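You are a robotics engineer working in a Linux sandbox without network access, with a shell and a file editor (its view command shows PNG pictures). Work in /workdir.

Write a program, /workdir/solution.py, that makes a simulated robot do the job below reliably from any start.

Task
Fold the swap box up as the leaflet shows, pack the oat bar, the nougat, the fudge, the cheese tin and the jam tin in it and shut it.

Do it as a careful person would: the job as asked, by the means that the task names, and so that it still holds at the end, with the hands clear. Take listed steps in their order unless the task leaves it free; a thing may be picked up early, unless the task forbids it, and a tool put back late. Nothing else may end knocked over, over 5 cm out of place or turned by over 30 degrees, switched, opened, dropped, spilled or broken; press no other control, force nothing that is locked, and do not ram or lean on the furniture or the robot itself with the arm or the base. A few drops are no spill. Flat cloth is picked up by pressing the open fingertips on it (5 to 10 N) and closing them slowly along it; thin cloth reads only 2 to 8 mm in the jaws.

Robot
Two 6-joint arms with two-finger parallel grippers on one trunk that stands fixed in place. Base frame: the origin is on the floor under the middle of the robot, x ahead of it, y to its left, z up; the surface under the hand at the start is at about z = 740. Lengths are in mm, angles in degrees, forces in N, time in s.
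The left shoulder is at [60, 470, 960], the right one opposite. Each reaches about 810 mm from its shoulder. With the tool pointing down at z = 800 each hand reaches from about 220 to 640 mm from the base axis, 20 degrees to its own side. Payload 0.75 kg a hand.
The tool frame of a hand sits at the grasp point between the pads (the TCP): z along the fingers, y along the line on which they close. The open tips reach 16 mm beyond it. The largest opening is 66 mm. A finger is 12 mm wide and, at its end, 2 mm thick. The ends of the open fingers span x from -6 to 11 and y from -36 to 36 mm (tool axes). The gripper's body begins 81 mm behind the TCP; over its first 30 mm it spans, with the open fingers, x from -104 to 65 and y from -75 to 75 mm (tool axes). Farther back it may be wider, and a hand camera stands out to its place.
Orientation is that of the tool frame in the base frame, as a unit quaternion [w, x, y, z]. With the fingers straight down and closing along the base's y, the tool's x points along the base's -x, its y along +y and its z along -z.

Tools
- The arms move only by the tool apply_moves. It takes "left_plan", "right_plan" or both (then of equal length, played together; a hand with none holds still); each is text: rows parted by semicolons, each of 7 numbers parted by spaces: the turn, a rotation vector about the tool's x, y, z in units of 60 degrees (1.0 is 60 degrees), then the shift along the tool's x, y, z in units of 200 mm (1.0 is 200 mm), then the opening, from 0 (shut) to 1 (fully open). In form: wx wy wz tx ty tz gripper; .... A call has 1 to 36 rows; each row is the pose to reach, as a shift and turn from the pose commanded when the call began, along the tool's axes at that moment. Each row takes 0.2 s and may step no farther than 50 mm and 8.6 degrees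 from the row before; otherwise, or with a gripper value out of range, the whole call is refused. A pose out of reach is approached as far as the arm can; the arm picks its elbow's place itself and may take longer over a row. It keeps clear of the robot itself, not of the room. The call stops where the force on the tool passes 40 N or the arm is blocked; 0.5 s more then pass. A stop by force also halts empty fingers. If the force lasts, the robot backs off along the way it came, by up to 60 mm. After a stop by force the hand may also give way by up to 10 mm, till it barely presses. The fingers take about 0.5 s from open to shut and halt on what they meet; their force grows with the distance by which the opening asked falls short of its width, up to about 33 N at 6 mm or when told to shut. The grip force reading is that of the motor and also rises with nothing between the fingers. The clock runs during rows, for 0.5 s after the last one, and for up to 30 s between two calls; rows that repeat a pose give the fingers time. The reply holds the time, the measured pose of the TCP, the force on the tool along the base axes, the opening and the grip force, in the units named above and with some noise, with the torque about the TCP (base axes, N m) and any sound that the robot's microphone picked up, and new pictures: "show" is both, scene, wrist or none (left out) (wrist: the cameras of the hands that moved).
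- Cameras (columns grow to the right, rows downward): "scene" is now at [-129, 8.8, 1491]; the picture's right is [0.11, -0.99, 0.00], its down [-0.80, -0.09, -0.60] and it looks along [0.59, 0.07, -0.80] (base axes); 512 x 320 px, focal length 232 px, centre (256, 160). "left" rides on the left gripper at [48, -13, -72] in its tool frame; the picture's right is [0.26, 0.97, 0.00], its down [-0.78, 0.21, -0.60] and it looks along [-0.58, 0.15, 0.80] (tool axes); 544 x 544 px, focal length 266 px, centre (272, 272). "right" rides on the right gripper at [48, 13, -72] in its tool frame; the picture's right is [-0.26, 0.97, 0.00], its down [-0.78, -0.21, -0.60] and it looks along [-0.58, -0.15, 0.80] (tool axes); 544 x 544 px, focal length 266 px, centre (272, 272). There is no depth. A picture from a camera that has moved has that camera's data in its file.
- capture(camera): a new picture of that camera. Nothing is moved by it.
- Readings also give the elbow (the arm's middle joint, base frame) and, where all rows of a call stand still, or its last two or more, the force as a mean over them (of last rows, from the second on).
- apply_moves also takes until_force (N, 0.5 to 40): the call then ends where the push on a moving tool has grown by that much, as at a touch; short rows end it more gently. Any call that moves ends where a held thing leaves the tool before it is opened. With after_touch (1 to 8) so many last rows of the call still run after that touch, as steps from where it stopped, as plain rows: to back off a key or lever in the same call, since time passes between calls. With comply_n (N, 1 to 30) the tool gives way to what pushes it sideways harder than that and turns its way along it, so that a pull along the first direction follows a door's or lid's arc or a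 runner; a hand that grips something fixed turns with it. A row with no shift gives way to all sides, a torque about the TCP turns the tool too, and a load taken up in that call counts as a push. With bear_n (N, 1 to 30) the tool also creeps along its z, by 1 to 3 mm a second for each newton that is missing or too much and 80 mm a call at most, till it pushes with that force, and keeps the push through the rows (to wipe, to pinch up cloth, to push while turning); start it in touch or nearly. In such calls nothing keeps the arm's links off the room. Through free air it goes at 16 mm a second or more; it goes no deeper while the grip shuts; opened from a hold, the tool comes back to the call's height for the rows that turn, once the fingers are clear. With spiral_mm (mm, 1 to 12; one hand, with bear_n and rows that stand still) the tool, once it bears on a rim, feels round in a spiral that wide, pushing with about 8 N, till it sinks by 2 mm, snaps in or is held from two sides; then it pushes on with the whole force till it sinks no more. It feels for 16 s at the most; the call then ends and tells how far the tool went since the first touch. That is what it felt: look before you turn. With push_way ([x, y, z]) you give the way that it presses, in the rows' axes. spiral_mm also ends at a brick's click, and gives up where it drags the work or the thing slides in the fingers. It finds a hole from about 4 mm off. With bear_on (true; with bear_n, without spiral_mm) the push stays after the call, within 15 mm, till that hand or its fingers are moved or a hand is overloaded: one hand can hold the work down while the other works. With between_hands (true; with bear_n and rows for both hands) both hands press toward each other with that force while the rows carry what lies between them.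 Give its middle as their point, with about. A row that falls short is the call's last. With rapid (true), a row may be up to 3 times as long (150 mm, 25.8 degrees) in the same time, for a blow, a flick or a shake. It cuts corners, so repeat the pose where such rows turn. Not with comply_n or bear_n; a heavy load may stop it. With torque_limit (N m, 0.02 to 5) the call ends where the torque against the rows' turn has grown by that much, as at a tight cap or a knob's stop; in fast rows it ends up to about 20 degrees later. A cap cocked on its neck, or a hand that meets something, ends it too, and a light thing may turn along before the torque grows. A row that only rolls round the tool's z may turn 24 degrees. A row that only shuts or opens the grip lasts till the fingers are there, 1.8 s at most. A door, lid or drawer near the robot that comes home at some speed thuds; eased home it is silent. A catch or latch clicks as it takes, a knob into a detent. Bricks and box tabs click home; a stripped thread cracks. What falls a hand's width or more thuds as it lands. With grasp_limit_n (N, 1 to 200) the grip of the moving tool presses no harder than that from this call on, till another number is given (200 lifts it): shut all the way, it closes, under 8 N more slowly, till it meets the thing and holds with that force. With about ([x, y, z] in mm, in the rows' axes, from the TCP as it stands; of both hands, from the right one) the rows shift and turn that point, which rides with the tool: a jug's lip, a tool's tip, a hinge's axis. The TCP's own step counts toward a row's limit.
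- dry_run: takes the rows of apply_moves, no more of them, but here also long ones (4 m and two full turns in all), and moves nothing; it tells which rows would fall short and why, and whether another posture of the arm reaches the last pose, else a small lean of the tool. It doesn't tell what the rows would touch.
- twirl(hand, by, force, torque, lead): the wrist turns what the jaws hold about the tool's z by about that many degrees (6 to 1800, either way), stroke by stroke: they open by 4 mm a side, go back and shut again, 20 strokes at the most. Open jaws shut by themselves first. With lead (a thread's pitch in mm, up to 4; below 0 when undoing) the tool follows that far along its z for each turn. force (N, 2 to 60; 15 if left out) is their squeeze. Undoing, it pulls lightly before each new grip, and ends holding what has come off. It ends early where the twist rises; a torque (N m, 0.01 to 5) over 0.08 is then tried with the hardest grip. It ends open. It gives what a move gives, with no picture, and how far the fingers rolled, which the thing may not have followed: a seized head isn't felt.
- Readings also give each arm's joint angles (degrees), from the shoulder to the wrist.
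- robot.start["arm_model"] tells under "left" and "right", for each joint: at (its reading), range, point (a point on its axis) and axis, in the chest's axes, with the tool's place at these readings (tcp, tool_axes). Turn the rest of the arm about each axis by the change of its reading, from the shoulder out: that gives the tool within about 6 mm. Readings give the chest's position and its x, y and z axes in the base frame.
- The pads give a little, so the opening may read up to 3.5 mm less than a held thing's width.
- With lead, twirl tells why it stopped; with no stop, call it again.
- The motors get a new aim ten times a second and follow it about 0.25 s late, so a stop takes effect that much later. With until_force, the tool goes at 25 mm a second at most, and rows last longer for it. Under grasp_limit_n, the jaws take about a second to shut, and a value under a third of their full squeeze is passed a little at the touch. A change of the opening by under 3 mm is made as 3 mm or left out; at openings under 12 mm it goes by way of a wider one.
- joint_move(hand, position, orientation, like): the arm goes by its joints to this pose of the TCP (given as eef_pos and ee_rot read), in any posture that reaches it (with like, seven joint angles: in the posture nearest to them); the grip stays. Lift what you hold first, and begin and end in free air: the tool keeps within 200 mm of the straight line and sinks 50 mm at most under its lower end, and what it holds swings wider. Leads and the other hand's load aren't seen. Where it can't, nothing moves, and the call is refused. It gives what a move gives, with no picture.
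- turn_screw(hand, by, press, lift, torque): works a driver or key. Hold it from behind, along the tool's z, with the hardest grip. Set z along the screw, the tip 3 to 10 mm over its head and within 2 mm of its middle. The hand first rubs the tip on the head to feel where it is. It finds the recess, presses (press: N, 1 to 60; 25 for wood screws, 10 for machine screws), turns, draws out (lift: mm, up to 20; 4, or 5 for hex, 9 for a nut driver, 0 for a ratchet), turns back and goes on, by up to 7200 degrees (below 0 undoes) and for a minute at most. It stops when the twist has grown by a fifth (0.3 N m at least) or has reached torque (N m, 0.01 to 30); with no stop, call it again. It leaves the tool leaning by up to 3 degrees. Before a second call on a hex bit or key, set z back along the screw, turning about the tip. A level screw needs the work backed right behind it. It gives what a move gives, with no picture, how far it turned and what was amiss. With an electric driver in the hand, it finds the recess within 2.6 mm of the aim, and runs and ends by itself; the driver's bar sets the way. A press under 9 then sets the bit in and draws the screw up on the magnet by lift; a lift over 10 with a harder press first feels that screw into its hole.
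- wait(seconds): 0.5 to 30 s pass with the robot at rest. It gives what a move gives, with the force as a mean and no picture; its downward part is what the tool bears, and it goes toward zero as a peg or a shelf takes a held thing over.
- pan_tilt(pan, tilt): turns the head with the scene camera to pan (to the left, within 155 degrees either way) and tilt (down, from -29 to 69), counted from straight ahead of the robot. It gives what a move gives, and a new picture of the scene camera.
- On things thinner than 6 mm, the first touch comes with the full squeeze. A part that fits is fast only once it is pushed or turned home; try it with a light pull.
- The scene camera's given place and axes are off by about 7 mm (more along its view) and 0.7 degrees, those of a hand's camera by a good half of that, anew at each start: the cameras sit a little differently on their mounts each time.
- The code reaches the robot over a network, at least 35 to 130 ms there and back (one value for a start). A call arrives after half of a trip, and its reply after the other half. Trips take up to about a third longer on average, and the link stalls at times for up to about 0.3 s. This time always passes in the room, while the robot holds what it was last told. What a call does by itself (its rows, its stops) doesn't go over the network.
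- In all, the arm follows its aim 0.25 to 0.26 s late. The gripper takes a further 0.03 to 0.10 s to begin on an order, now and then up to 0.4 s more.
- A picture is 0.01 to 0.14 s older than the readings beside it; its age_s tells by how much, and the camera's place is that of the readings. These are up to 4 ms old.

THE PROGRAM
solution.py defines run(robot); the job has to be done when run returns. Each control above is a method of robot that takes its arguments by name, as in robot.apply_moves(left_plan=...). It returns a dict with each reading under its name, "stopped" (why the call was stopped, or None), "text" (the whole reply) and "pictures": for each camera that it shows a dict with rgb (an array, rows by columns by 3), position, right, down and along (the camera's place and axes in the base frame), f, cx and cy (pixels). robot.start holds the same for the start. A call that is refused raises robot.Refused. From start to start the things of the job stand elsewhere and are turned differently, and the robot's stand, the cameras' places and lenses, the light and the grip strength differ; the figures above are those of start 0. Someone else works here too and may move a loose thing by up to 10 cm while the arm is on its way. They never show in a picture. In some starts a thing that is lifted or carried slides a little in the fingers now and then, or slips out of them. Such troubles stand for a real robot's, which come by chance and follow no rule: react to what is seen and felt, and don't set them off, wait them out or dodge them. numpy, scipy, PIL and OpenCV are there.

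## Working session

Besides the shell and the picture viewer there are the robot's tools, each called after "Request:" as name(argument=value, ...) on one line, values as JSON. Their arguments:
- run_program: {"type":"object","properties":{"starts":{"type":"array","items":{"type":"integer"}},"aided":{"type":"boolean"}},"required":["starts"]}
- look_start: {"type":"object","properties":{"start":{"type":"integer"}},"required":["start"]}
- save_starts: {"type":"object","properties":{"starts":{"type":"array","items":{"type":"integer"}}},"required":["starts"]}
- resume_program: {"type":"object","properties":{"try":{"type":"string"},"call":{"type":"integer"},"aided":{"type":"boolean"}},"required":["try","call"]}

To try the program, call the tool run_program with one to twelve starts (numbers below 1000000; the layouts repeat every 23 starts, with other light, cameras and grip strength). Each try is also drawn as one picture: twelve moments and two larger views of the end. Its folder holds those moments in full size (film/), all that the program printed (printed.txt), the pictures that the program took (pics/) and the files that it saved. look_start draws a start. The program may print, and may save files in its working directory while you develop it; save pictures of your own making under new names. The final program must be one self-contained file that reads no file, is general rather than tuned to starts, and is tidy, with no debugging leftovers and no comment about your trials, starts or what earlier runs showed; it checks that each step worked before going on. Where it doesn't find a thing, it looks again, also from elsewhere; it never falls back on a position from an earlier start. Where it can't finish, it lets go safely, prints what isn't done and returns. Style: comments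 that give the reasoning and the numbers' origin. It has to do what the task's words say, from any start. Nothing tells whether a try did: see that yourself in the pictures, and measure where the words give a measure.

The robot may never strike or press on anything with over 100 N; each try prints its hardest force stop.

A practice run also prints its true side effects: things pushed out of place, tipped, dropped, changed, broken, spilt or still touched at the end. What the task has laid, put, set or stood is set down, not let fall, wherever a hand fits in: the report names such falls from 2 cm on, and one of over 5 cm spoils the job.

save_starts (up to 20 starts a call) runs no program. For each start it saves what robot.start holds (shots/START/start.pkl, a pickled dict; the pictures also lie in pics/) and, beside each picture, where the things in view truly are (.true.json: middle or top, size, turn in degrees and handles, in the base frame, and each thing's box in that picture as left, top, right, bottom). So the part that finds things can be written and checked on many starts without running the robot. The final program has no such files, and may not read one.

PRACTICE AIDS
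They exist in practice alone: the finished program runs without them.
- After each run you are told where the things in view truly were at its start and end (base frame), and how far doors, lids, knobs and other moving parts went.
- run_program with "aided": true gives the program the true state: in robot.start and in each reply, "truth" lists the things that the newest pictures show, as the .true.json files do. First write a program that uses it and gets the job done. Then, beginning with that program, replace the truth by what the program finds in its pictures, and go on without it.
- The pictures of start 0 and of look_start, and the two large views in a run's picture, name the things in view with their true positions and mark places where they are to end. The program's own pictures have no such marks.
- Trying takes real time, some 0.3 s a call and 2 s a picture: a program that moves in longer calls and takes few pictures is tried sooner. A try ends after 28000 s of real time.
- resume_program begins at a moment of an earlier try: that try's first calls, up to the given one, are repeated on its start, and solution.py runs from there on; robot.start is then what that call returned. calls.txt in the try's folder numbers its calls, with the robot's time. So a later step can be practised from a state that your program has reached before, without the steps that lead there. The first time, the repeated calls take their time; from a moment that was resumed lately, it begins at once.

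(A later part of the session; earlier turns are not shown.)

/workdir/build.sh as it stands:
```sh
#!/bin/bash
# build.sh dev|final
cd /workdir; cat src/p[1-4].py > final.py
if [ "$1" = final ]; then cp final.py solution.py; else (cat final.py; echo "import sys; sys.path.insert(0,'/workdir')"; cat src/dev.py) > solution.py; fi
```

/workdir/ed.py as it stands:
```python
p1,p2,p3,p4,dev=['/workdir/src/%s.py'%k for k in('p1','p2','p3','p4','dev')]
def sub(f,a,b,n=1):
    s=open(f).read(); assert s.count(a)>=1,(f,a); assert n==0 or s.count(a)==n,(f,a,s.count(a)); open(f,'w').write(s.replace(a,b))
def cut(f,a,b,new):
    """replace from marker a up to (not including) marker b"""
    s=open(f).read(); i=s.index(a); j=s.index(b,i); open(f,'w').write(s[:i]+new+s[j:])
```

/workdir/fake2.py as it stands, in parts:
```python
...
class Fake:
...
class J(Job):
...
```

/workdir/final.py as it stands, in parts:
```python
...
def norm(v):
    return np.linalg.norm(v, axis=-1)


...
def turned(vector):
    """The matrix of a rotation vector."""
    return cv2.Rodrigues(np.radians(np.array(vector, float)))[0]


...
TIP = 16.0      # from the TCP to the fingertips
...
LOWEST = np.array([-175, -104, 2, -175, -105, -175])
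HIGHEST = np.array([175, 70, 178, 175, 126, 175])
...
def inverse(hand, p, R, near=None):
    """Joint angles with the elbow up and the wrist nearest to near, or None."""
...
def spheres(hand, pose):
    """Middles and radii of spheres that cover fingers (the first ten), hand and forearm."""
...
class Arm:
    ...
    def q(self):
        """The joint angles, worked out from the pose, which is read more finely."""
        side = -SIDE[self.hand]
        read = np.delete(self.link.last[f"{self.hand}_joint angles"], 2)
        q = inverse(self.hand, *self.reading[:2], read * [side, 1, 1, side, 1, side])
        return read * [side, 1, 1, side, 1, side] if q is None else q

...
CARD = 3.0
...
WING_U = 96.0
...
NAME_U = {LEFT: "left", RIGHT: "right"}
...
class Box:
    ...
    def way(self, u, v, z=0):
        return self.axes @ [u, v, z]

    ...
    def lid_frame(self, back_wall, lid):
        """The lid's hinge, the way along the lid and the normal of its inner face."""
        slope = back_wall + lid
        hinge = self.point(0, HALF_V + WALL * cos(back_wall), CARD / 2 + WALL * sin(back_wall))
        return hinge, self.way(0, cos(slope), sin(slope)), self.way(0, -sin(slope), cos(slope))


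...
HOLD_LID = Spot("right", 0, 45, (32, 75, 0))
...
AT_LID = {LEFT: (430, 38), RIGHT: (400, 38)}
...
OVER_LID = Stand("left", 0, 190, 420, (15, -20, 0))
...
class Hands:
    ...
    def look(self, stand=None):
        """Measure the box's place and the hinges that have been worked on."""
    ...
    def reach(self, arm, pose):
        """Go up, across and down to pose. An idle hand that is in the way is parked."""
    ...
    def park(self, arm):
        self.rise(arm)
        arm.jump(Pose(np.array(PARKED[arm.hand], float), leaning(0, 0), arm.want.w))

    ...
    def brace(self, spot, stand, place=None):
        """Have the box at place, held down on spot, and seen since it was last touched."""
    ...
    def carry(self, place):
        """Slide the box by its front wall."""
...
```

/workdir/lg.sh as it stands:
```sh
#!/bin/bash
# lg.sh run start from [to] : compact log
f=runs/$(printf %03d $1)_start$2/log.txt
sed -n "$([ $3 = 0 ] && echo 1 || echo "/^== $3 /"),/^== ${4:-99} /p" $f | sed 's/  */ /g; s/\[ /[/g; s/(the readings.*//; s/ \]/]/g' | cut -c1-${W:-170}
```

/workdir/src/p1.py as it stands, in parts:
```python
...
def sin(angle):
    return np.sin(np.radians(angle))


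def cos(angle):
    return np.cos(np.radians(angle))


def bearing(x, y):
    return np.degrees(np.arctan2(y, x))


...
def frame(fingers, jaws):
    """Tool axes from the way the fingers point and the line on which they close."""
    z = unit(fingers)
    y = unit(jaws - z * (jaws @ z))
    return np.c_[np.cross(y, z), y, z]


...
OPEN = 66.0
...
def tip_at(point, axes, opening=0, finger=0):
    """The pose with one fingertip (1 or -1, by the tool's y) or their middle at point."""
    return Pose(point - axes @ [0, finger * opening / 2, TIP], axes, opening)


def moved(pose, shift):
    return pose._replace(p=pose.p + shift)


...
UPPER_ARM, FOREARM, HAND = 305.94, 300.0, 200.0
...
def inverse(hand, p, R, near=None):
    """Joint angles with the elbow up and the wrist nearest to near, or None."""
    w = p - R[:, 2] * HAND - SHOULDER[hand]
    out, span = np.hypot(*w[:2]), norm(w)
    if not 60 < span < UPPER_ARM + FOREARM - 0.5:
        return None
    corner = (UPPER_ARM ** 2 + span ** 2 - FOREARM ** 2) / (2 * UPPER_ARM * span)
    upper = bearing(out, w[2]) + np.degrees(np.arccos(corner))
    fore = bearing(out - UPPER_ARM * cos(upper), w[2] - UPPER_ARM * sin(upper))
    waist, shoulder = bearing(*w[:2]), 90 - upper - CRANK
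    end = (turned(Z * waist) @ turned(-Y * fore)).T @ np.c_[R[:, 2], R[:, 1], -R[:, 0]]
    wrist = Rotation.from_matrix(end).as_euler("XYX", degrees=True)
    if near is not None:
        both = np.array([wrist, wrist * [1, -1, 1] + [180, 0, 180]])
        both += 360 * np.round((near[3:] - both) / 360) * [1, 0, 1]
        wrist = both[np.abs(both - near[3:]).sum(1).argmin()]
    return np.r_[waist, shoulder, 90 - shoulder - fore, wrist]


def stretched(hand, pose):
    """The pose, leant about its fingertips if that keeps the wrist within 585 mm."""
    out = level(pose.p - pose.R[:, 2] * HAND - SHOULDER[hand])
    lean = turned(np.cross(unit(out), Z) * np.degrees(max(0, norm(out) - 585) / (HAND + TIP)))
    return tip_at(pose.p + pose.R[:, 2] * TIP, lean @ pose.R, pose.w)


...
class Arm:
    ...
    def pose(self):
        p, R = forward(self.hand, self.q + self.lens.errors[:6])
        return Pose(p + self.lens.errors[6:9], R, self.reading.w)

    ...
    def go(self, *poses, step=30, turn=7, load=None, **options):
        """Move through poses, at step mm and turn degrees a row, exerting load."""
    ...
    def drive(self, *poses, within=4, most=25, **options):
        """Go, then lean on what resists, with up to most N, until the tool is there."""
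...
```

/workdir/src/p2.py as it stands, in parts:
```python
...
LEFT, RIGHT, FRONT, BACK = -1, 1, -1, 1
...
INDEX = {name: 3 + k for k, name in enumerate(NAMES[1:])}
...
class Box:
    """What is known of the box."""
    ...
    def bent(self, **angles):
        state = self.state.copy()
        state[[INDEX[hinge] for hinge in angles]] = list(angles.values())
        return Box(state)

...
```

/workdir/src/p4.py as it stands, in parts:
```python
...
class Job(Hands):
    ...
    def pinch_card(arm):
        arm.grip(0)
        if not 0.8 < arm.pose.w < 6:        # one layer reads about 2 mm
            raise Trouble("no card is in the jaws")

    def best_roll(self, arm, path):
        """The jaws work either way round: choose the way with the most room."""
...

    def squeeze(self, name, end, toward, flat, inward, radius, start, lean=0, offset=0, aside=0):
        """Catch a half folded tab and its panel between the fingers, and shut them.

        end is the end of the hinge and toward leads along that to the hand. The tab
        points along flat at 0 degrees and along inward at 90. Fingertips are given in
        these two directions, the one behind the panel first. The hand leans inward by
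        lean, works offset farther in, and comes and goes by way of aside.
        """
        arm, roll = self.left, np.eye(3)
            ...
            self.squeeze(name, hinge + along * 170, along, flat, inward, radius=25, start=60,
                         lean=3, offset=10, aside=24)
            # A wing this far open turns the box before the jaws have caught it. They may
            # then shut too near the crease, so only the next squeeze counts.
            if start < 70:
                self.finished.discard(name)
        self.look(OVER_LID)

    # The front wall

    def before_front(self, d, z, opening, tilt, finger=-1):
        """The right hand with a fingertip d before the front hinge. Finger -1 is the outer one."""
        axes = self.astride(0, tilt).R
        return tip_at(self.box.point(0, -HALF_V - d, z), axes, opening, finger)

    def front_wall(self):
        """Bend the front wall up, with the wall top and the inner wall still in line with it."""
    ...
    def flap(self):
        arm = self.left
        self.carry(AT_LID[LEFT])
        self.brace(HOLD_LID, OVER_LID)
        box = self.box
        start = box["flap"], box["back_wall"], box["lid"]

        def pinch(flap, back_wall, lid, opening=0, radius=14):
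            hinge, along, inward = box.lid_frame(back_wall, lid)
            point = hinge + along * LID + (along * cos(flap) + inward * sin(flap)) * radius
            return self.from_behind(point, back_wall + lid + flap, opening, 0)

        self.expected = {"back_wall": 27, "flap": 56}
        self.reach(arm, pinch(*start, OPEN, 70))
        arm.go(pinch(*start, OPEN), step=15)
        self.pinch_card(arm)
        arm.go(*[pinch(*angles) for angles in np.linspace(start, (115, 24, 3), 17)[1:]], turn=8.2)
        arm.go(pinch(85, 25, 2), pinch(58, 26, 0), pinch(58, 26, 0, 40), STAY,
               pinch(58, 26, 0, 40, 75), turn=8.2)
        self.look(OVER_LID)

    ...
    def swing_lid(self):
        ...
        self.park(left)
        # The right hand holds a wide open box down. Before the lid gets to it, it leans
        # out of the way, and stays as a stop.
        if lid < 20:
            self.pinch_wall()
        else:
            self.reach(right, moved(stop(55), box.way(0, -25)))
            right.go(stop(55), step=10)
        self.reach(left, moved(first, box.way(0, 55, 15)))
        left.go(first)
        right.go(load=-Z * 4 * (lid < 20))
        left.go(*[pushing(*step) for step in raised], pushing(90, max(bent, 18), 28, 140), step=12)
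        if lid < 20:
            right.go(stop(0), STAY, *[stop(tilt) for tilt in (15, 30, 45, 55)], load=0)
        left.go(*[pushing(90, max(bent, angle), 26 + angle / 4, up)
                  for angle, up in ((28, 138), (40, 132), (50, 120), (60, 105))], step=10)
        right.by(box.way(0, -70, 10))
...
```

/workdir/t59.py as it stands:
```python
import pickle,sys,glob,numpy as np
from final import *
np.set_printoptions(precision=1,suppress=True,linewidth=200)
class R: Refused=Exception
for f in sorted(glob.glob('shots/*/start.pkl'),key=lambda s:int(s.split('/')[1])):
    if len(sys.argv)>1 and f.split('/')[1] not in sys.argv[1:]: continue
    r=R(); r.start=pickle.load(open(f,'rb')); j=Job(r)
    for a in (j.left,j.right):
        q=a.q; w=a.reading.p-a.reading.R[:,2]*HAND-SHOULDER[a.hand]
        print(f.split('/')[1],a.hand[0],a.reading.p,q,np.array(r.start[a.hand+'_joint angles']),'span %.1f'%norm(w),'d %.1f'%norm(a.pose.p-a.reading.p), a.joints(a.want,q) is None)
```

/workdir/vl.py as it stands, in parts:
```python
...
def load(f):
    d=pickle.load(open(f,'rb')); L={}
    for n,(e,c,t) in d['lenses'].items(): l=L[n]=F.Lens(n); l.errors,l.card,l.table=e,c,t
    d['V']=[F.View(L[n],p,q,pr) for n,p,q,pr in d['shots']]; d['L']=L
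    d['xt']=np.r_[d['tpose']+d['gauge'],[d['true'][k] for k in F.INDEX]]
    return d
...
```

View /tmp/mo.png

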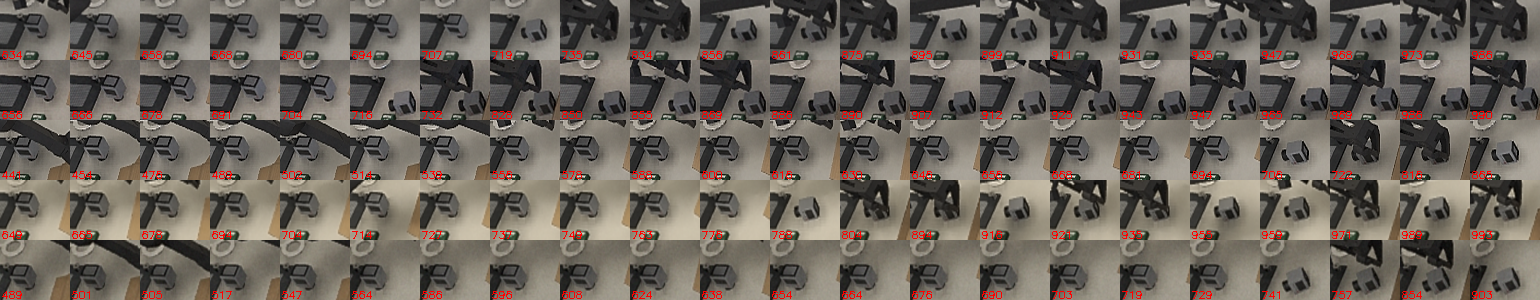

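```bash
cd /workdir
cat > fl.py <<'E'
"""offline: lid steps against the back wall's slope"""
import sys,numpy as np
import fake2,final as F
from fake2 import *
def trial(step,bw,yaw,wing,lid=0,verbose=False):
    f=Fake(0); j=fake2.job=J(f); j.park(j.right); j.park(j.left)
    st=np.zeros(17); su=LEFT if step!='R' else RIGHT; st[:3]=*AT_LID[su],yaw
    j.box=Box(st).bent(**{h:90 for h in INDEX if h.endswith(('side','ear','front_wall','top','inner_wall'))},).bent(back_wall=bw,lid=lid)
    j.box=j.box.bent(right_wing=wing if step=='R' else 92,left_wing=wing if step=='L' else 0 if step=='R' else 92)
    j.carry=lambda p:None; j.brace(HOLD_LID,OVER_LID)
    m=dict(parts=999,table=999,joint=999); rolls=[]
    def chk(w):
        h='left'; q=inverse(h,*f.st[h][:2],f.q[h])
        if q is None: m['joint']=-99; return
        f.q[h]=q; f.q['right']=inverse('right',*f.st['right'][:2],f.q['right']); P,r=spheres(h,f.st[h]); k=np.minimum(q-LOWEST,HIGHEST-q)
        if k.min()<m['joint']: m['joint']=k.min(); m['j']=k.argmin()
        c=norm(P-np.clip(P,[335,475,0],[485,600,822]))-r
        if c.min()<m['parts']: m['parts']=c.min(); m['s']=c.argmin(); m['at']=P[c.argmin()].round()
        m['table']=min(m['table'],(P[10:,2]-r[10:]).min()-740)
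    f.chk=chk; br=j.best_roll
    def best(arm,path):
        r=br(arm,path); rolls.append(int(r[0,0]<0)); return r
    j.best_roll=best
    try: j.flap() if step=='F' else j.wing(su)
    except Trouble as t: m['T']=t
    return f"r{rolls} parts{m['parts']:.0f}(s{m['s']} {m['at']}) tab{m['table']:.0f} j{m['j']}:{m['joint']:.0f} {m.get('T','')}"
if __name__=='__main__':
  for step,wing in (('R',0),('R',60),('L',0),('L',60),('F',92)):
    for bw in (28,24,21,18):
        print(step,wing,bw,' | '.join(trial(step,bw,yaw,wing) for yaw in (-3,6)))
E
./build.sh final; python3 fl.py; grep -n "^WING_U\|^LID\|^HALF_U\|^WALL\|FLAP" src/p2.py | head; sed -n 1,110p src/p2.py
```

```text
R 0 28 r[1] parts15(s21 [498. 442. 849.]) tab71 j5:23  | r[1] parts2(s21 [454. 456. 847.]) tab73 j5:30 
R 0 24 r[1] parts0(s21 [498. 449. 826.]) tab50 j1:21  | r[1] parts-16(s21 [461. 463. 825.]) tab52 j1:30 
R 0 21 r[0] parts30(s23 [500. 451. 856.]) tab34 j5:0  | r[1] parts-23(s21 [431. 488. 828.]) tab36 j1:27 
R 0 18 r[0] parts15(s23 [501. 456. 839.]) tab18 j5:-2  | r[0] parts-18(s9 [478. 475. 805.]) tab19 j5:-13 
R 60 28 r[1] parts28(s16 [513. 463. 853.]) tab60 j1:20  | r[1] parts8(s21 [502. 456. 849.]) tab63 j1:30 
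R 60 24 r[1] parts14(s16 [513. 470. 829.]) tab38 j1:17  | r[1] parts-10(s16 [444. 469. 825.]) tab40 j1:26 
R 60 21 r[0] parts13(s10 [514. 474. 811.]) tab29 j5:-57  | r[0] parts-16(s10 [444. 503. 819.]) tab30 j5:-7 
R 60 18 r[0] parts4(s18 [510. 463. 851.]) tab13 j5:-60  | r[0] parts-25(s17 [484. 472. 832.]) tab14 j5:-5 
L 0 28 r[0] parts5(s21 [353. 454. 848.]) tab74 j2:40  | r[0] parts25(s21 [308. 460. 866.]) tab76 j2:25 
L 0 24 r[0] parts-14(s21 [353. 461. 826.]) tab53 j2:42  | r[0] parts5(s21 [308. 467. 842.]) tab55 j2:26 
L 0 21 r[0] parts-25(s21 [381. 487. 826.]) tab37 j1:38  | r[0] parts-2(s21 [308. 472. 823.]) tab38 j2:27 
L 0 18 r[0] parts-29(s21 [382. 491. 807.]) tab21 j1:33  | r[0] parts-4(s21 [333. 450. 811.]) tab22 j2:28 
L 60 28 r[1] parts11(s16 [336. 457. 842.]) tab67 j2:39  | r[1] parts42(s16 [293. 458. 858.]) tab68 j2:24 
L 60 24 r[1] parts-13(s16 [337. 476. 825.]) tab46 j1:37  | r[1] parts29(s16 [292. 466. 834.]) tab47 j2:25 
L 60 21 r[1] parts-16(s16 [364. 502. 821.]) tab30 j1:33  | r[1] parts19(s21 [349. 459. 867.]) tab31 j2:26 
L 60 18 r[1] parts-21(s18 [334. 479. 837.]) tab14 j1:29  | r[1] parts-1(s21 [349. 465. 849.]) tab14 j5:24 
F 92 28 r[] parts13(s16 [450. 459. 846.]) tab90 j1:28  | r[] parts16(s16 [386. 459. 850.]) tab94 j4:29 
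F 92 24 r[] parts-9(s16 [451. 479. 829.]) tab67 j1:28  | r[] parts-7(s16 [385. 478. 831.]) tab70 j4:29 
F 92 21 r[] parts-16(s16 [453. 509. 820.]) tab49 j1:28  | r[] parts-16(s16 [383. 496. 818.]) tab52 j4:29 
F 92 18 r[] parts-20(s8 [454. 478. 808.]) tab31 j1:26  | r[] parts-20(s8 [388. 477. 810.]) tab34 j4:29 
10:HALF_U, HALF_V = 101.5, 91.5    # from the base's middle to its hinges
11:WALL = 49.0
12:WALL_TOP = 7.0
14:LID = 172.3
15:WING_U = 96.0


# ---------------------------------------------------------------- the box model

# The blank, in its own coordinates: u runs from the left side to the right side, v
# from the front wall to the lid. The figures are measured in pictures of it. A panel
# has its parent, a point on its hinge, the way it leads off that, and its outline.
Panel = namedtuple("Panel", "parent hinge outward outline")
CARD = 3.0
HALF_U, HALF_V = 101.5, 91.5    # from the base's middle to its hinges
WALL = 49.0
WALL_TOP = 7.0
EAR_V = 88.0                    # where the ears are hinged
LID = 172.3
WING_U = 96.0
LEFT, RIGHT, FRONT, BACK = -1, 1, -1, 1
NAME_U = {LEFT: "left", RIGHT: "right"}
NAME_V = {FRONT: "front", BACK: "back"}


def blank():
    def across(parent, *corners):
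        v = corners[0][1]
        outline = list(corners) + [(-u, v) for u, v in corners[::-1]]
        return Panel(parent, (0, v), (0, np.sign(v)), outline)

    def beside(su, parent, hinge, outward, outline):
        return Panel(parent, (su * hinge[0], hinge[1]), (su * outward[0], outward[1]),
                     [(su * u, v) for u, v in outline])

    panels = {"base": across(None, (101.5, -91.5), (101.5, 91.5))}
    for su, name in NAME_U.items():
        side = f"{name}_side"
        panels[side] = beside(su, "base", (101.5, 0), (1, 0), [
            (101.5, -88.5), (150.5, -88.5), (150.5, 88.5), (101.5, 88.5)])
        for sv, end in ((FRONT, -147), (BACK, 143.5)):
            panels[f"{name}_{NAME_V[sv]}_ear"] = beside(su, side, (125, sv * 88.5), (0, sv), [
                (104.5, sv * 88.5), (104.5, end), (138.5, end), (148.5, sv * 125),
                (148.5, sv * 88.5)])
    panels["front_wall"] = across("base", (103, -91.5), (103, -140.5))
    panels["wall_top"] = across("front_wall", (99, -140.5), (99, -147.4))
    panels["inner_wall"] = across("wall_top", (98, -147.4), (96, -193))
    panels["back_wall"] = across("base", (101.5, 91.5), (101.5, 140.7))
    panels["lid"] = across("back_wall", (97, 140.7), (97, 313))
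    panels["flap"] = across("lid", (92, 313), (80, 355))
    for su, name in NAME_U.items():
        panels[f"{name}_wing"] = beside(su, "lid", (97, 230), (1, 0), [
            (97, 147), (107, 149.5), (117, 157), (126, 168), (133, 182), (137, 195),
            (137, 292), (97, 307)])
    return panels


def outline_points(pitch=7):
    """Points round the panels: panel number, place, outward normal, and if on its hinge."""
    def along_hinge(panel, *ends):
        return panel.parent and norm((ends - np.array(panel.hinge)) @ panel.outward) < 0.1

    rows = []
    for number, (name, panel) in enumerate(PANELS.items()):
        corners = np.array(panel.outline, float)
        for a, b in zip(corners, np.roll(corners, -1, 0)):
            if any(child.parent == name and along_hinge(child, a, b) for child in PANELS.values()):
                continue
            out = unit((b - a)[::-1] * [1, -1])
            out *= np.sign(out @ (a - corners.mean(0)))
            count = max(1, int(norm(b - a) / pitch))
            rows += [(number, *(a + (b - a) * (k + 0.5) / count), *out, along_hinge(panel, a, b))
                     for k in range(count)]
    rows = np.array(rows)
    # The inner wall's two tabs stand out by the card's thickness.
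    rows[(rows[:, 2] == -193) & (np.abs(np.abs(rows[:, 1]) - 55.5) < 17.5), 2] -= CARD
    return rows[:, 0].astype(int), rows[:, 1:3], rows[:, 3:5], rows[:, 5] > 0


def half_planes(outline):
    corners = np.array(outline, float)
    normals = (np.roll(corners, -1, 0) - corners)[:, ::-1] * [1, -1]
    normals /= norm(normals)[:, None]
    normals *= np.sign(((corners - corners.mean(0)) * normals).sum(1))[:, None]
    return normals, (normals * corners).sum(1)


PANELS = blank()
NAMES = list(PANELS)
OWNER, RIM, RIM_OUT, CREASE = outline_points()
BOUNDS = [half_planes(panel.outline) for panel in PANELS.values()]
SLABS = [np.array([(u, v, z) for u, v in panel.outline for z in (-CARD / 2, CARD / 2)])
         for panel in PANELS.values()]
# A state of the box is its x, y and yaw, then the hinge angles (0 flat, 90 shut).
INDEX = {name: 3 + k for k, name in enumerate(NAMES[1:])}
STATE = 3 + len(INDEX)


class Box:
    """What is known of the box."""

    def __init__(self, state):
        self.state = np.array(state, float)
        self.origin = np.r_[state[:2], TABLE]
        self.yaw = state[2]
        self.axes = turned(Z * self.yaw)

    def __getitem__(self, hinge):
        return self.state[INDEX[hinge]]

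    def bent(self, **angles):
        state = self.state.copy()
        state[[INDEX[hinge] for hinge in angles]] = list(angles.values())
        return Box(state)
```

```bash
cd /workdir; for s in 36 23 50; do W=120 ./lg.sh 87 $s 11 13 | sed -n '/wing:1620/,/== 13/p' | grep -v "rise\|reach" | head -32 | cut -c1-110; echo; done
```

```text
#467 wing:1620 L e[0 2 -1] F[2 2 3] w66.0 
#468 wing:1621 L e[0 2 -1] F[1 2 4] w1.8 
#469 wing:1622 L e[-1 2 0] F[-3 -1 3] w1.9 bw=24 lid=0 flap=-19 Lw=123
#470 wing:1623 L e[0 1 -1] F[0 -1 -5] w29.8 flap=-11 Lw=62
#473 look [432 36 2] d[0.9 -0.3 -0.2] 147/153 159/163 7/7 bw:22/24 Lw:62/62? 
-- try @473
#476 squeeze:1587<wing L e[-3 2 -2] F[-3 0 4] w66.0 
#477 squeeze:1589<wing L e[0 1 -2] F[3 1 -7] w54.0 bw=29
#478 squeeze:1590<wing L e[-5 3 -3] F[-6 5 -3] w29.2 Lw=88 box[437 27 -1]
#479 squeeze:1590<wing L e[-2 3 -2] F[-6 5 -2] w29.2 
#480 squeeze:1592<wing L e[-5 4 -4] F[-9 6 6] w3.8 lid=-5 flap=-7 Lw=154
#481 squeeze:1598<wing L e[-2 1 -1] F[-2 -2 -7] w66.0 bw=27 Lw=81
#484 look [437 32 -2] d[1.3 -0.4 -0.1] 147/153 158/162 8/8 bw:25/27 Lw:89/81 BADLOOK
== 12 flap @484 t947
-- try @484
#487 flap:1787 L e[-1 -1 0] F[1 1 3] w66.0 
#488 flap:1788 L e[0 -1 0] F[2 1 3] w1.8 flap=1
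#489 flap:1789 L e[1 1 1] F[-8 8 2] w1.8 lid=1 flap=114
#490 flap:1790 L e[1 -3 1] F[2 0 -5] w39.8 flap=57
#493 look [437 32 -2] d[1.2 -0.2 -0.1] 147/153 156/161 9/9 bw:27/27 flap:56/57? 
== 13 packing the oat bar @493 t966

#488 wing:1620 L e[0 0 0] F[1 1 3] w66.0 
#489 wing:1621 L e[1 0 0] F[2 1 2] w1.8 
#490 wing:1622 L e[-3 0 0] F[-7 1 4] w1.8 flap=-23 Lw=123
#491 wing:1623 L e[-1 0 -1] F[-1 -1 -7] w29.8 flap=-9 Lw=62
#494 look [432 41 2] d[0.6 0.9 -0.] 143/151 132/136 6/10 bw:26/28 Lw:63/62? 
-- try @494
#497 squeeze:1587<wing L e[-2 0 0] F[-4 0 3] w65.6 
#498 squeeze:1589<wing L e[0 0 0] F[4 1 -7] w54.8 bw=33 lid=-1
#499 squeeze:1590<wing L e[-7 0 -2] F[-6 4 -4] w28.6 bw=31 Lw=107 box[428 39 1]
#500 squeeze:1590<wing L e[-3 -1 -1] F[-8 3 -2] w28.4 
#501 squeeze:1592<wing L e[-4 1 -3] F[-9 3 4] w3.2 bw=34 lid=-5 flap=-6 Lw=172
#502 squeeze:1598<wing L e[-2 -1 -1] F[-1 -2 -6] w66.0 bw=27 Lw=93
#505 look [434 39 -1] d[0.4 0.7 -0.4] 145/151 135/139 20/24 bw:25/27 Lw:95/93 
== 12 flap @505 t1025
-- try @505
#508 flap:1787 L e[2 -1 1] F[2 1 3] w66.0 
#509 flap:1788 L e[1 -1 -2] F[5 2 0] w1.8 flap=0
#510 flap:1789 L e[3 0 1] F[-6 6 2] w1.8 lid=1 flap=114
#511 flap:1790 L e[2 -1 2] F[1 1 -5] w39.8 flap=57
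#514 look [434 40 -1] d[0.4 1. -0.] 145/151 139/145 18/25 bw:27/27 flap:57/57? 
== 13 packing the oat bar @514 t1045

#476 wing:1620 L e[-1 -1 -2] F[1 1 2] w66.0 
#477 wing:1621 L e[-1 -1 -2] F[1 0 2] w1.8 
#478 wing:1622 L e[-2 -1 -1] F[-2 -4 2] w2.0 flap=-19 Lw=122 box[420 34 2]
#479 wing:1623 L e[-1 3 -3] F[-2 0 -6] w29.8 bw=25 flap=-8 Lw=61
#482 look [430 37 2] d[0.7 -0. -0.1] 146/152 149/150 8/8 bw:24/25 Lw:62/61 
-- try @482
#485 squeeze:1587<wing L e[-4 1 1] F[-3 -1 4] w66.0 
#486 squeeze:1589<wing L e[-1 1 -2] F[4 1 -7] w54.0 bw=31
#487 squeeze:1590<wing L e[-7 2 -3] F[-7 4 -4] w29.2 Lw=94 box[423 32 0]
#488 squeeze:1590<wing L e[-3 0 -1] F[-6 2 -4] w29.1 
#489 squeeze:1592<wing L e[-6 1 -3] F[-6 1 3] w2.7 lid=-4 flap=-5 Lw=172
#490 squeeze:1598<wing L e[-3 0 1] F[-1 -1 -6] w65.7 bw=27 Lw=92
#493 look [435 34 -1] d[1.1 0. 0.] 136/151 144/155 9/10 bw:24/27 Lw:93/92 
== 12 flap @493 t953
-- try @493
#496 flap:1787 L e[-2 -1 -1] F[1 1 3] w65.7 
#497 flap:1788 L e[-2 -1 -1] F[1 1 3] w2.0 flap=0
#498 flap:1789 L e[1 1 0] F[-8 8 3] w1.8 lid=1 flap=115
#499 flap:1790 L e[-1 -4 2] F[1 -1 -6] w39.8 flap=58
#502 look [435 34 -1] d[1.4 -0.4 0.] 137/151 136/145 9/10 bw:26/27 flap:56/58? 
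== 13 packing the oat bar @502 t973
```

```bash
cd /workdir; python3 - <<'E'
import json,glob,numpy as np
for s in list(range(20))+[59]:
    T={}
    for f in glob.glob(f'shots/{s}/pics/*.true.json'):
        for t in json.load(open(f))['things']: T[t['name']]=t
    if s==0: print([(n,np.round(t['centre']).astype(int).tolist(),t.get('size')) for n,t in T.items() if 'swap' not in n and t['centre'][1]>300])
    near=min(((t['centre'][1]+max(t['size'][:2])/2,n,round(t['centre'][0])) for n,t in T.items() if n in('oat bar','nougat','fudge','cheese tin','jam tin')),key=lambda a:-a[0])
    print(s,[(n[:9],np.round(t['centre'][:2]).astype(int).tolist()) for n,t in T.items() if 'camera' in n],round(near[0]),near[1:])
E
cat fs.py
```

```text
[]
0 [] -174 ('nougat', 391)
1 [] -193 ('oat bar', 285)
2 [] -164 ('oat bar', 289)
3 [] -83 ('fudge', 536)
4 [] -151 ('nougat', 372)
5 [] -89 ('fudge', 504)
6 [] -157 ('oat bar', 346)
7 [] -148 ('fudge', 507)
8 [] -159 ('nougat', 428)
9 [] -129 ('oat bar', 278)
10 [] -174 ('oat bar', 240)
11 [] -94 ('fudge', 504)
12 [] -165 ('oat bar', 305)
13 [] -158 ('oat bar', 308)
14 [] -82 ('fudge', 538)
15 [] -196 ('nougat', 391)
16 [] -127 ('fudge', 519)
17 [] -120 ('nougat', 379)
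18 [] -137 ('oat bar', 258)
19 [] -172 ('oat bar', 251)
59 [] -158 ('oat bar', 308)
import fake2,sys
from fake2 import *
for bw,lid,flap in((28,0,56),(38,17,56),(45,30,60),(51,47,67),(91,50,56),(88,90,85)):
    print('state',bw,lid); r=Fake(3); j=fake2.job=J(r); j.park(j.right); j.park(j.left)
    s=dict.fromkeys(INDEX,90); s.update(back_wall=bw,lid=lid,flap=flap); j.box=Box(np.r_[336,50,2,np.zeros(14)]).bent(**s)
    j.aim_camera(j.right,j.box.point(0,-130),260,(25,90,0))
    try: j.shut()
    except Trouble as t:
        import traceback; print('TROUBLE',t,[f'{f.name}:{f.lineno}' for f in traceback.extract_tb(t.__traceback__)][1:])
```

```bash
cd /workdir; cat ed.py; python3 - <<'E'
from ed import *
sub('src/p1.py','''    if not 60 < span < UPPER_ARM + FOREARM - 0.5:
        return None
    corner = (UPPER_ARM ** 2 + span ** 2 - FOREARM ** 2) / (2 * UPPER_ARM * span)
    upper = bearing(out, w[2]) + np.degrees(np.arccos(corner))''','''    if not 60 < span < UPPER_ARM + FOREARM + 2:     # a straight arm can read a little long
        return None
    corner = (UPPER_ARM ** 2 + span ** 2 - FOREARM ** 2) / (2 * UPPER_ARM * span)
    upper = bearing(out, w[2]) + np.degrees(np.arccos(min(corner, 1)))''')
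cut('src/p4.py','    def squeeze(self, name','    # The front wall','''    def squeeze(self, name, end, toward, flat, inward, radius, start, lean=0, sag=0, aside=0):
        """Catch a half folded tab and its panel between the fingers, and shut them.

        end is the end of the hinge and toward leads along that to the hand. The tab
        points along flat at 0 degrees and along inward at 90. Fingertips are given in
        these two directions, the one behind the panel first. The hand leans inward by
        lean, picks the panel up from where it sags, and comes and goes by way of aside.
        """
        arm, roll = self.left, np.eye(3)

        def fingers(back, front, opening=None, leant=1):
            back, front = (end - toward * 28 + flat * a + inward * b for a, b in (back, front))
            axes = frame(inward * sin(lean * leant) - toward * cos(lean * leant), front - back)
            opening = min(OPEN, norm(front - back)) if opening is None else opening
            return stretched(arm.hand, tip_at((back + front) / 2, axes @ roll, opening))

        def on_tab(angle):
            return radius * cos(angle) + CARD * sin(angle), radius * sin(angle) - CARD * cos(angle)

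        edge, panel = on_tab(start)[0], (-radius, -CARD)
        first, last = ((-10, -32), (edge + 20, radius - 7)), (panel, (-radius, 15))
        roll = self.best_roll(arm, [moved(fingers(*first), sag + flat * aside), fingers(*last)])
        entry = moved(fingers(*first, OPEN), sag)
        self.finished.discard(name)
        self.reach(arm, moved(entry, flat * aside + Z * 73))
        arm.go(moved(entry, flat * aside), entry, step=15)
        arm.go(fingers((-14, -5), (edge + 18, radius - 3)), step=6, turn=5)
        arm.drive(fingers((-20, -5), on_tab(92)), fingers(panel, on_tab(125), leant=0.5),
                  step=6, turn=5, within=5, most=8)
        arm.go(fingers(panel, on_tab(145), 0, leant=0), fingers(*last, 0, leant=0),
               STAY, STAY, STAY, load=0, grasp_limit_n=200)
        caught = 2.5 < arm.pose.w < 9       # two layers read 3 to 6 mm
        # The front finger stays well behind the tab's edge, which it would drag along.
        wide = fingers((0, radius + 2 - OPEN), (0, radius + 2), leant=0)
        arm.go(fingers(*last, 30, leant=0), wide, moved(wide, flat * aside),
               moved(wide, flat * aside + Z * 83), step=15)
        if caught:
            self.finished.add(name)

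    def lifted(self):
        """The back wall's angle for work on the lid, which sags to 20 or 30 degrees.

        Along so low a lid the hand would meet the rig's camera, which is 80 mm high.
        """
        return max(35, self.box["back_wall"] + 4)

    def wing(self, su):
        name, arm = f"{NAME_U[su]}_wing", self.left
        self.carry(AT_LID[su])
        self.brace(HOLD_LID, OVER_LID)
        box = self.box
        rest, slope, _ = box.lid_frame(box["back_wall"], box["lid"])
        hinge, along, inward = box.lid_frame(self.lifted(), box["lid"])
        sag = rest - hinge + (slope - along) * 146
        flat, roll = box.way(su, 0), np.eye(3)
        hinge = hinge + flat * WING_U

        def pinch(angle, opening=0, up=146):
            point = hinge + along * up + (flat * cos(angle) + inward * sin(angle)) * 26
            axes = frame(-along, flat * sin(angle) - inward * cos(angle))
            return tip_at(point, axes @ roll, opening)

        start = box[name]
        self.expected = {"back_wall": 26, name: 60 if start < 40 else 92}
        if start < 40:
            roll = self.best_roll(arm, [pinch(a) for a in np.linspace(start, 125, 5)])
            self.reach(arm, moved(pinch(start, OPEN, 195), sag))
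            arm.go(moved(pinch(start, OPEN), sag), pinch(start, OPEN), step=15)
            self.pinch_card(arm)
            arm.go(*[pinch(a) for a in np.linspace(start, 125, 18)[1:]], turn=8.2)
            arm.go(*[pinch(a) for a in np.linspace(125, 70, 8)[1:]], pinch(70, 30), STAY,
                   pinch(70, 30, 195), turn=8.2)
        else:       # the flap is in the way from behind, so the hand comes in from the side
            self.squeeze(name, hinge + along * 170, along, flat, inward, radius=32, start=60,
                         lean=3, sag=sag, aside=55)
            # A wing this far open turns the box before the jaws have caught it. They may
            # then shut too near the crease, so only the next squeeze counts.
            if start < 70:
                self.finished.discard(name)
        self.look(OVER_LID)

''')
sub('src/p4.py','''        start = box["flap"], box["back_wall"], box["lid"]

        def pinch(flap''','''        start = box["flap"], self.lifted(), box["lid"]

        def pinch(flap''')
sub('src/p4.py','''        self.reach(arm, pinch(*start, OPEN, 70))
        arm.go(pinch(*start, OPEN), step=15)
''','''        sag = pinch(box["flap"], box["back_wall"], box["lid"]).p - pinch(*start).p
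        self.reach(arm, moved(pinch(*start, OPEN, 70), sag))
        arm.go(moved(pinch(*start, OPEN), sag), pinch(*start, OPEN), step=15)
''')
E
sed -i "s/    try: j.flap() if step=='F' else j.wing(su)/    try: j.flap() if step=='F' else j.swing_lid() if step=='S' else j.wing(su)/; s/('F',92)):/('F',92),('S',92)):/; s/st\[:3\]=\*AT_LID\[su\],yaw/st[:3]=*(AT_PACK if step=='S' else AT_LID[su]),yaw/" fl.py; ./build.sh final; sed -n '/def squeeze/,/def lifted/p' src/p4.py | head -3; grep -c "The front wall" src/p4.py; python3 fl.py; python3 t59.py 59
```

```text
p1,p2,p3,p4,dev=['/workdir/src/%s.py'%k for k in('p1','p2','p3','p4','dev')]
def sub(f,a,b,n=1):
    s=open(f).read(); assert s.count(a)>=1,(f,a); assert n==0 or s.count(a)==n,(f,a,s.count(a)); open(f,'w').write(s.replace(a,b))
def cut(f,a,b,new):
    """replace from marker a up to (not including) marker b"""
    s=open(f).read(); i=s.index(a); j=s.index(b,i); open(f,'w').write(s[:i]+new+s[j:])
    def squeeze(self, name, end, toward, flat, inward, radius, start, lean=0, sag=0, aside=0):
        """Catch a half folded tab and its panel between the fingers, and shut them.

1
R 0 28 r[1] parts53(s21 [503. 427. 886.]) tab86 j5:19  | r[1] parts25(s10 [474. 454. 857.]) tab88 j5:24 
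R 0 24 r[1] parts50(s10 [540. 452. 851.]) tab74 j5:20  | r[1] parts11(s10 [474. 460. 845.]) tab76 j5:25 
R 0 21 r[1] parts46(s10 [540. 456. 842.]) tab65 j5:20  | r[1] parts2(s10 [473. 463. 835.]) tab67 j5:25 
R 0 18 r[1] parts43(s10 [541. 460. 832.]) tab55 j5:20  | r[1] parts-7(s10 [473. 467. 826.]) tab57 j5:25 
R 60 28 r[1] parts54(s16 [492. 413. 854.]) tab84 j1:18  | r[1] parts32(s21 [525. 458. 865.]) tab84 j1:30 
R 60 24 r[1] parts44(s16 [493. 419. 842.]) tab74 j1:17  | r[1] parts23(s21 [528. 467. 851.]) tab74 j1:28 
R 60 21 r[1] parts38(s16 [494. 423. 833.]) tab65 j1:16  | r[1] parts18(s21 [527. 471. 842.]) tab64 j1:27 
R 60 18 r[1] parts34(s16 [494. 426. 823.]) tab55 j1:14  | r[1] parts14(s21 [526. 472. 836.]) tab55 j1:25 
L 0 28 r[0] parts30(s16 [329. 450. 861.]) tab91 j2:40  | r[0] parts60(s21 [311. 422. 890.]) tab91 j2:25 
L 0 24 r[0] parts17(s16 [329. 456. 848.]) tab78 j2:40  | r[0] parts61(s21 [311. 422. 890.]) tab79 j2:25 
L 0 21 r[0] parts7(s16 [330. 460. 839.]) tab69 j2:40  | r[0] parts61(s21 [311. 422. 890.]) tab69 j2:25 
L 0 18 r[0] parts-2(s16 [330. 464. 829.]) tab59 j2:40  | r[0] parts51(s21 [349. 431. 889.]) tab60 j2:25 
L 60 28 r[1] parts42(s16 [324. 424. 848.]) tab92 j2:31  | r[1] parts58(s16 [320. 407. 848.]) tab92 j2:17 
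L 60 24 r[1] parts32(s16 [326. 430. 836.]) tab80 j2:31  | r[1] parts49(s16 [319. 413. 836.]) tab79 j2:17 
L 60 21 r[1] parts26(s16 [326. 434. 826.]) tab70 j2:31  | r[1] parts44(s16 [319. 417. 826.]) tab70 j2:17 
L 60 18 r[1] parts23(s16 [326. 437. 817.]) tab61 j2:31  | r[1] parts40(s16 [318. 421. 816.]) tab60 j2:17 
F 92 28 r[] parts25(s16 [450. 460. 860.]) tab104 j1:28  | r[] parts29(s16 [385. 458. 864.]) tab108 j4:28 
F 92 24 r[] parts7(s16 [450. 467. 844.]) tab88 j1:28  | r[] parts11(s16 [385. 466. 848.]) tab92 j4:28 
F 92 21 r[] parts-6(s16 [450. 472. 832.]) tab76 j1:28  | r[] parts-2(s16 [384. 471. 836.]) tab80 j4:28 
F 92 18 r[] parts-16(s16 [451. 477. 819.]) tab63 j1:28  | r[] parts-15(s16 [384. 476. 823.]) tab67 j4:28 
S 92 28 r[] parts-9(s23 [350. 490. 828.]) tab57 j5:15  | r[] parts37(s17 [293. 452. 878.]) tab58 j5:4 
S 92 24 r[] parts-15(s23 [350. 495. 814.]) tab44 j5:13  | r[] parts25(s16 [353. 462. 861.]) tab45 j5:1 
S 92 21 r[] parts-15(s23 [350. 499. 804.]) tab34 j5:11  | r[] parts15(s16 [352. 465. 851.]) tab35 j5:-1 
S 92 18 r[] parts-15(s23 [350. 502. 820.]) tab24 j5:10  | r[] parts4(s16 [352. 468. 841.]) tab25 j5:-3 
59 l [352.5   4.5 991.4] [-57.9  56.3  11.3  -0.  115.4 -57.5] [ 57.9  56.6   0.   10.8   0.  115.6  57.5] span 606.0 d 0.1 False
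59 r [ 426.  -376.6  971.1] [14.4  6.1 99.6 -0.2 75.1 14.1] [14.4  6.2  0.  99.5 -0.1 75.1 14.1] span 435.0 d 0.0 False
```

```bash
cd /workdir; python3 - <<'E'
from ed import *
cut(p4,'    def lifted(self):','        def pinch(angle, opening=0, up=146):','''    def lifted(self):
        """The back wall's angle for work on the lid, which sags to 20 or 30 degrees.

        Along so low a lid the hand would meet the rig's camera, which is 80 mm high.
        """
        return max(35, self.box["back_wall"] + 4)

    def pick_up(self, pinch, sag):
        """Come in steeply over a sagging wing or flap, lift it to that pose and pinch it."""
        arm, steep = self.left, turned(self.box.way(14, 0)) @ pinch.R
        entry = tip_at(pinch.p + pinch.R[:, 2] * TIP + sag, steep, OPEN)
        self.reach(arm, moved(entry, -steep[:, 2] * 42))
        arm.go(entry, pinch._replace(w=OPEN), step=15)
        self.pinch_card(arm)

    def wing(self, su):
        name, arm = f"{NAME_U[su]}_wing", self.left
        self.carry(AT_LID[su])
        self.brace(HOLD_LID, OVER_LID)
        box = self.box
        rest, slope, _ = box.lid_frame(box["back_wall"], box["lid"])
        hinge, along, inward = box.lid_frame(self.lifted(), box["lid"])
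        sag = rest - hinge + (slope - along) * 146
        flat, roll = box.way(su, 0), np.eye(3)
        hinge = hinge + flat * WING_U

''')
sub(p4,'''            self.reach(arm, moved(pinch(start, OPEN, 195), sag))
            arm.go(moved(pinch(start, OPEN), sag), pinch(start, OPEN), step=15)
            self.pinch_card(arm)
''','''            self.pick_up(pinch(start), sag)
''')
sub(p4,'''        sag = pinch(box["flap"], box["back_wall"], box["lid"]).p - pinch(*start).p
        self.reach(arm, moved(pinch(*start, OPEN, 70), sag))
        arm.go(moved(pinch(*start, OPEN), sag), pinch(*start, OPEN), step=15)
        self.pinch_card(arm)
''','''        sag = pinch(box["flap"], box["back_wall"], box["lid"]).p - pinch(*start).p
        self.pick_up(pinch(*start), sag)
''')
sub(p4,'''        self.reach(left, moved(first, box.way(0, 55, 15)))''','''        self.reach(left, moved(first, box.way(-30, 55, 15)))    # on the near side of the rig''')
E
sed -i "s/for yaw in (-3,6)/for yaw in ((-1,4) if step=='S' else (-3,6))/; s/for bw in (28,24,21,18)/for bw in (27,23,19)/" fl.py; ./build.sh final; python3 fl.py
```

```text
R 0 27 r[1] parts52(s21 [503. 428. 885.]) tab106 j5:10  | r[1] parts42(s21 [455. 441. 884.]) tab106 j5:11 
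R 0 23 r[1] parts52(s21 [503. 428. 885.]) tab100 j5:11  | r[1] parts38(s10 [477. 435. 857.]) tab101 j5:12 
R 0 19 r[1] parts52(s21 [503. 428. 885.]) tab87 j5:11  | r[1] parts26(s10 [475. 449. 854.]) tab89 j5:12 
R 60 27 r[1] parts52(s16 [492. 414. 851.]) tab81 j1:18  | r[1] parts30(s21 [528. 462. 860.]) tab81 j1:29 
R 60 23 r[1] parts42(s16 [493. 420. 839.]) tab71 j1:16  | r[1] parts21(s21 [528. 468. 848.]) tab71 j1:28 
R 60 19 r[1] parts35(s16 [494. 425. 826.]) tab58 j1:15  | r[1] parts15(s21 [526. 470. 839.]) tab58 j1:26 
L 0 27 r[0] parts47(s21 [351. 438. 888.]) tab111 j2:40  | r[0] parts60(s21 [311. 422. 889.]) tab111 j2:26 
L 0 23 r[0] parts43(s16 [328. 431. 861.]) tab105 j2:39  | r[0] parts60(s21 [311. 422. 890.]) tab105 j2:26 
L 0 19 r[0] parts32(s16 [328. 436. 848.]) tab92 j2:39  | r[0] parts60(s21 [311. 422. 890.]) tab93 j2:26 
L 60 27 r[1] parts40(s16 [325. 425. 845.]) tab89 j2:31  | r[1] parts56(s16 [320. 409. 845.]) tab89 j2:17 
L 60 23 r[1] parts30(s16 [326. 431. 833.]) tab77 j2:31  | r[1] parts47(s16 [319. 415. 833.]) tab76 j2:17 
L 60 19 r[1] parts24(s16 [326. 436. 820.]) tab64 j2:31  | r[1] parts41(s16 [318. 420. 820.]) tab63 j2:17 
F 92 27 r[] parts50(s16 [447. 455. 885.]) tab112 j1:29  | r[] parts55(s16 [386. 454. 889.]) tab116 j4:29 
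F 92 23 r[] parts33(s16 [448. 462. 869.]) tab112 j1:29  | r[] parts37(s16 [385. 461. 873.]) tab116 j4:29 
F 92 19 r[] parts16(s16 [448. 468. 853.]) tab97 j1:29  | r[] parts20(s16 [384. 467. 857.]) tab101 j4:29 
S 92 27 r[] parts7(s23 [314. 472. 819.]) tab54 j5:11  | r[] parts26(s17 [309. 455. 875.]) tab55 j5:6 
S 92 23 r[] parts5(s23 [323. 459. 801.]) tab41 j5:9  | r[] parts14(s17 [308. 461. 862.]) tab42 j5:3 
S 92 19 r[] parts-8(s17 [345. 466. 848.]) tab28 j5:7  | r[] parts4(s17 [308. 465. 849.]) tab29 j5:1 
```

```bash
cd /workdir; for s in 0 59 3; do python3 fake2.py $s 2>&1 | tail -12 | cut -c1-170; done; ./build.sh dev; cat mode.txt
```

```text
  WARN 470 ['reach:1197', 'squeeze:1587', 'wing:1642'] joint left [  3.  -6. 153. -69.  63.  92.]
  WARN 479 ['reach:1197', 'squeeze:1587', 'wing:1642'] joint left [  3.  -6. 153. -69.  63.  92.]
  WARN 591 ['swing_lid:2002', 'shut:1965', 'achieve:1403'] parts left 21.0
  WARN 592 ['swing_lid:2003', 'shut:1965', 'achieve:1403'] parts left 21.0
calls 626 t 1121
  WARN 486 ['reach:1197', 'squeeze:1587', 'wing:1642'] joint left [  3.  -6. 153. -69.  63.  92.]
  WARN 495 ['reach:1197', 'squeeze:1587', 'wing:1642'] joint left [  3.  -6. 153. -69.  63.  92.]
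  WARN 607 ['swing_lid:2002', 'shut:1965', 'achieve:1403'] parts left 21.0
  WARN 608 ['swing_lid:2003', 'shut:1965', 'achieve:1403'] parts left 21.0
calls 642 t 1150
  WARN 470 ['reach:1197', 'squeeze:1587', 'wing:1642'] joint left [  3.  -6. 153. -69.  63.  92.]
  WARN 479 ['reach:1197', 'squeeze:1587', 'wing:1642'] joint left [  3.  -6. 153. -69.  63.  92.]
  WARN 591 ['swing_lid:2002', 'shut:1965', 'achieve:1403'] parts left 21.0
  WARN 592 ['swing_lid:2003', 'shut:1965', 'achieve:1403'] parts left 21.0
calls 626 t 1117
```

```bash
cd /workdir; sed -i 's/sag=sag, aside=55)/sag=sag, aside=48)/' src/p4.py; ./build.sh dev; python3 fl.py | grep "L 60"
```

```text
L 60 27 r[1] parts39(s16 [332. 425. 845.]) tab89 j2:32  | r[1] parts56(s16 [320. 409. 845.]) tab89 j2:18 
L 60 23 r[1] parts29(s16 [333. 431. 833.]) tab77 j2:32  | r[1] parts47(s16 [319. 415. 833.]) tab76 j2:18 
L 60 19 r[1] parts23(s16 [333. 436. 820.]) tab64 j2:33  | r[1] parts42(s16 [318. 420. 820.]) tab63 j2:18 
```

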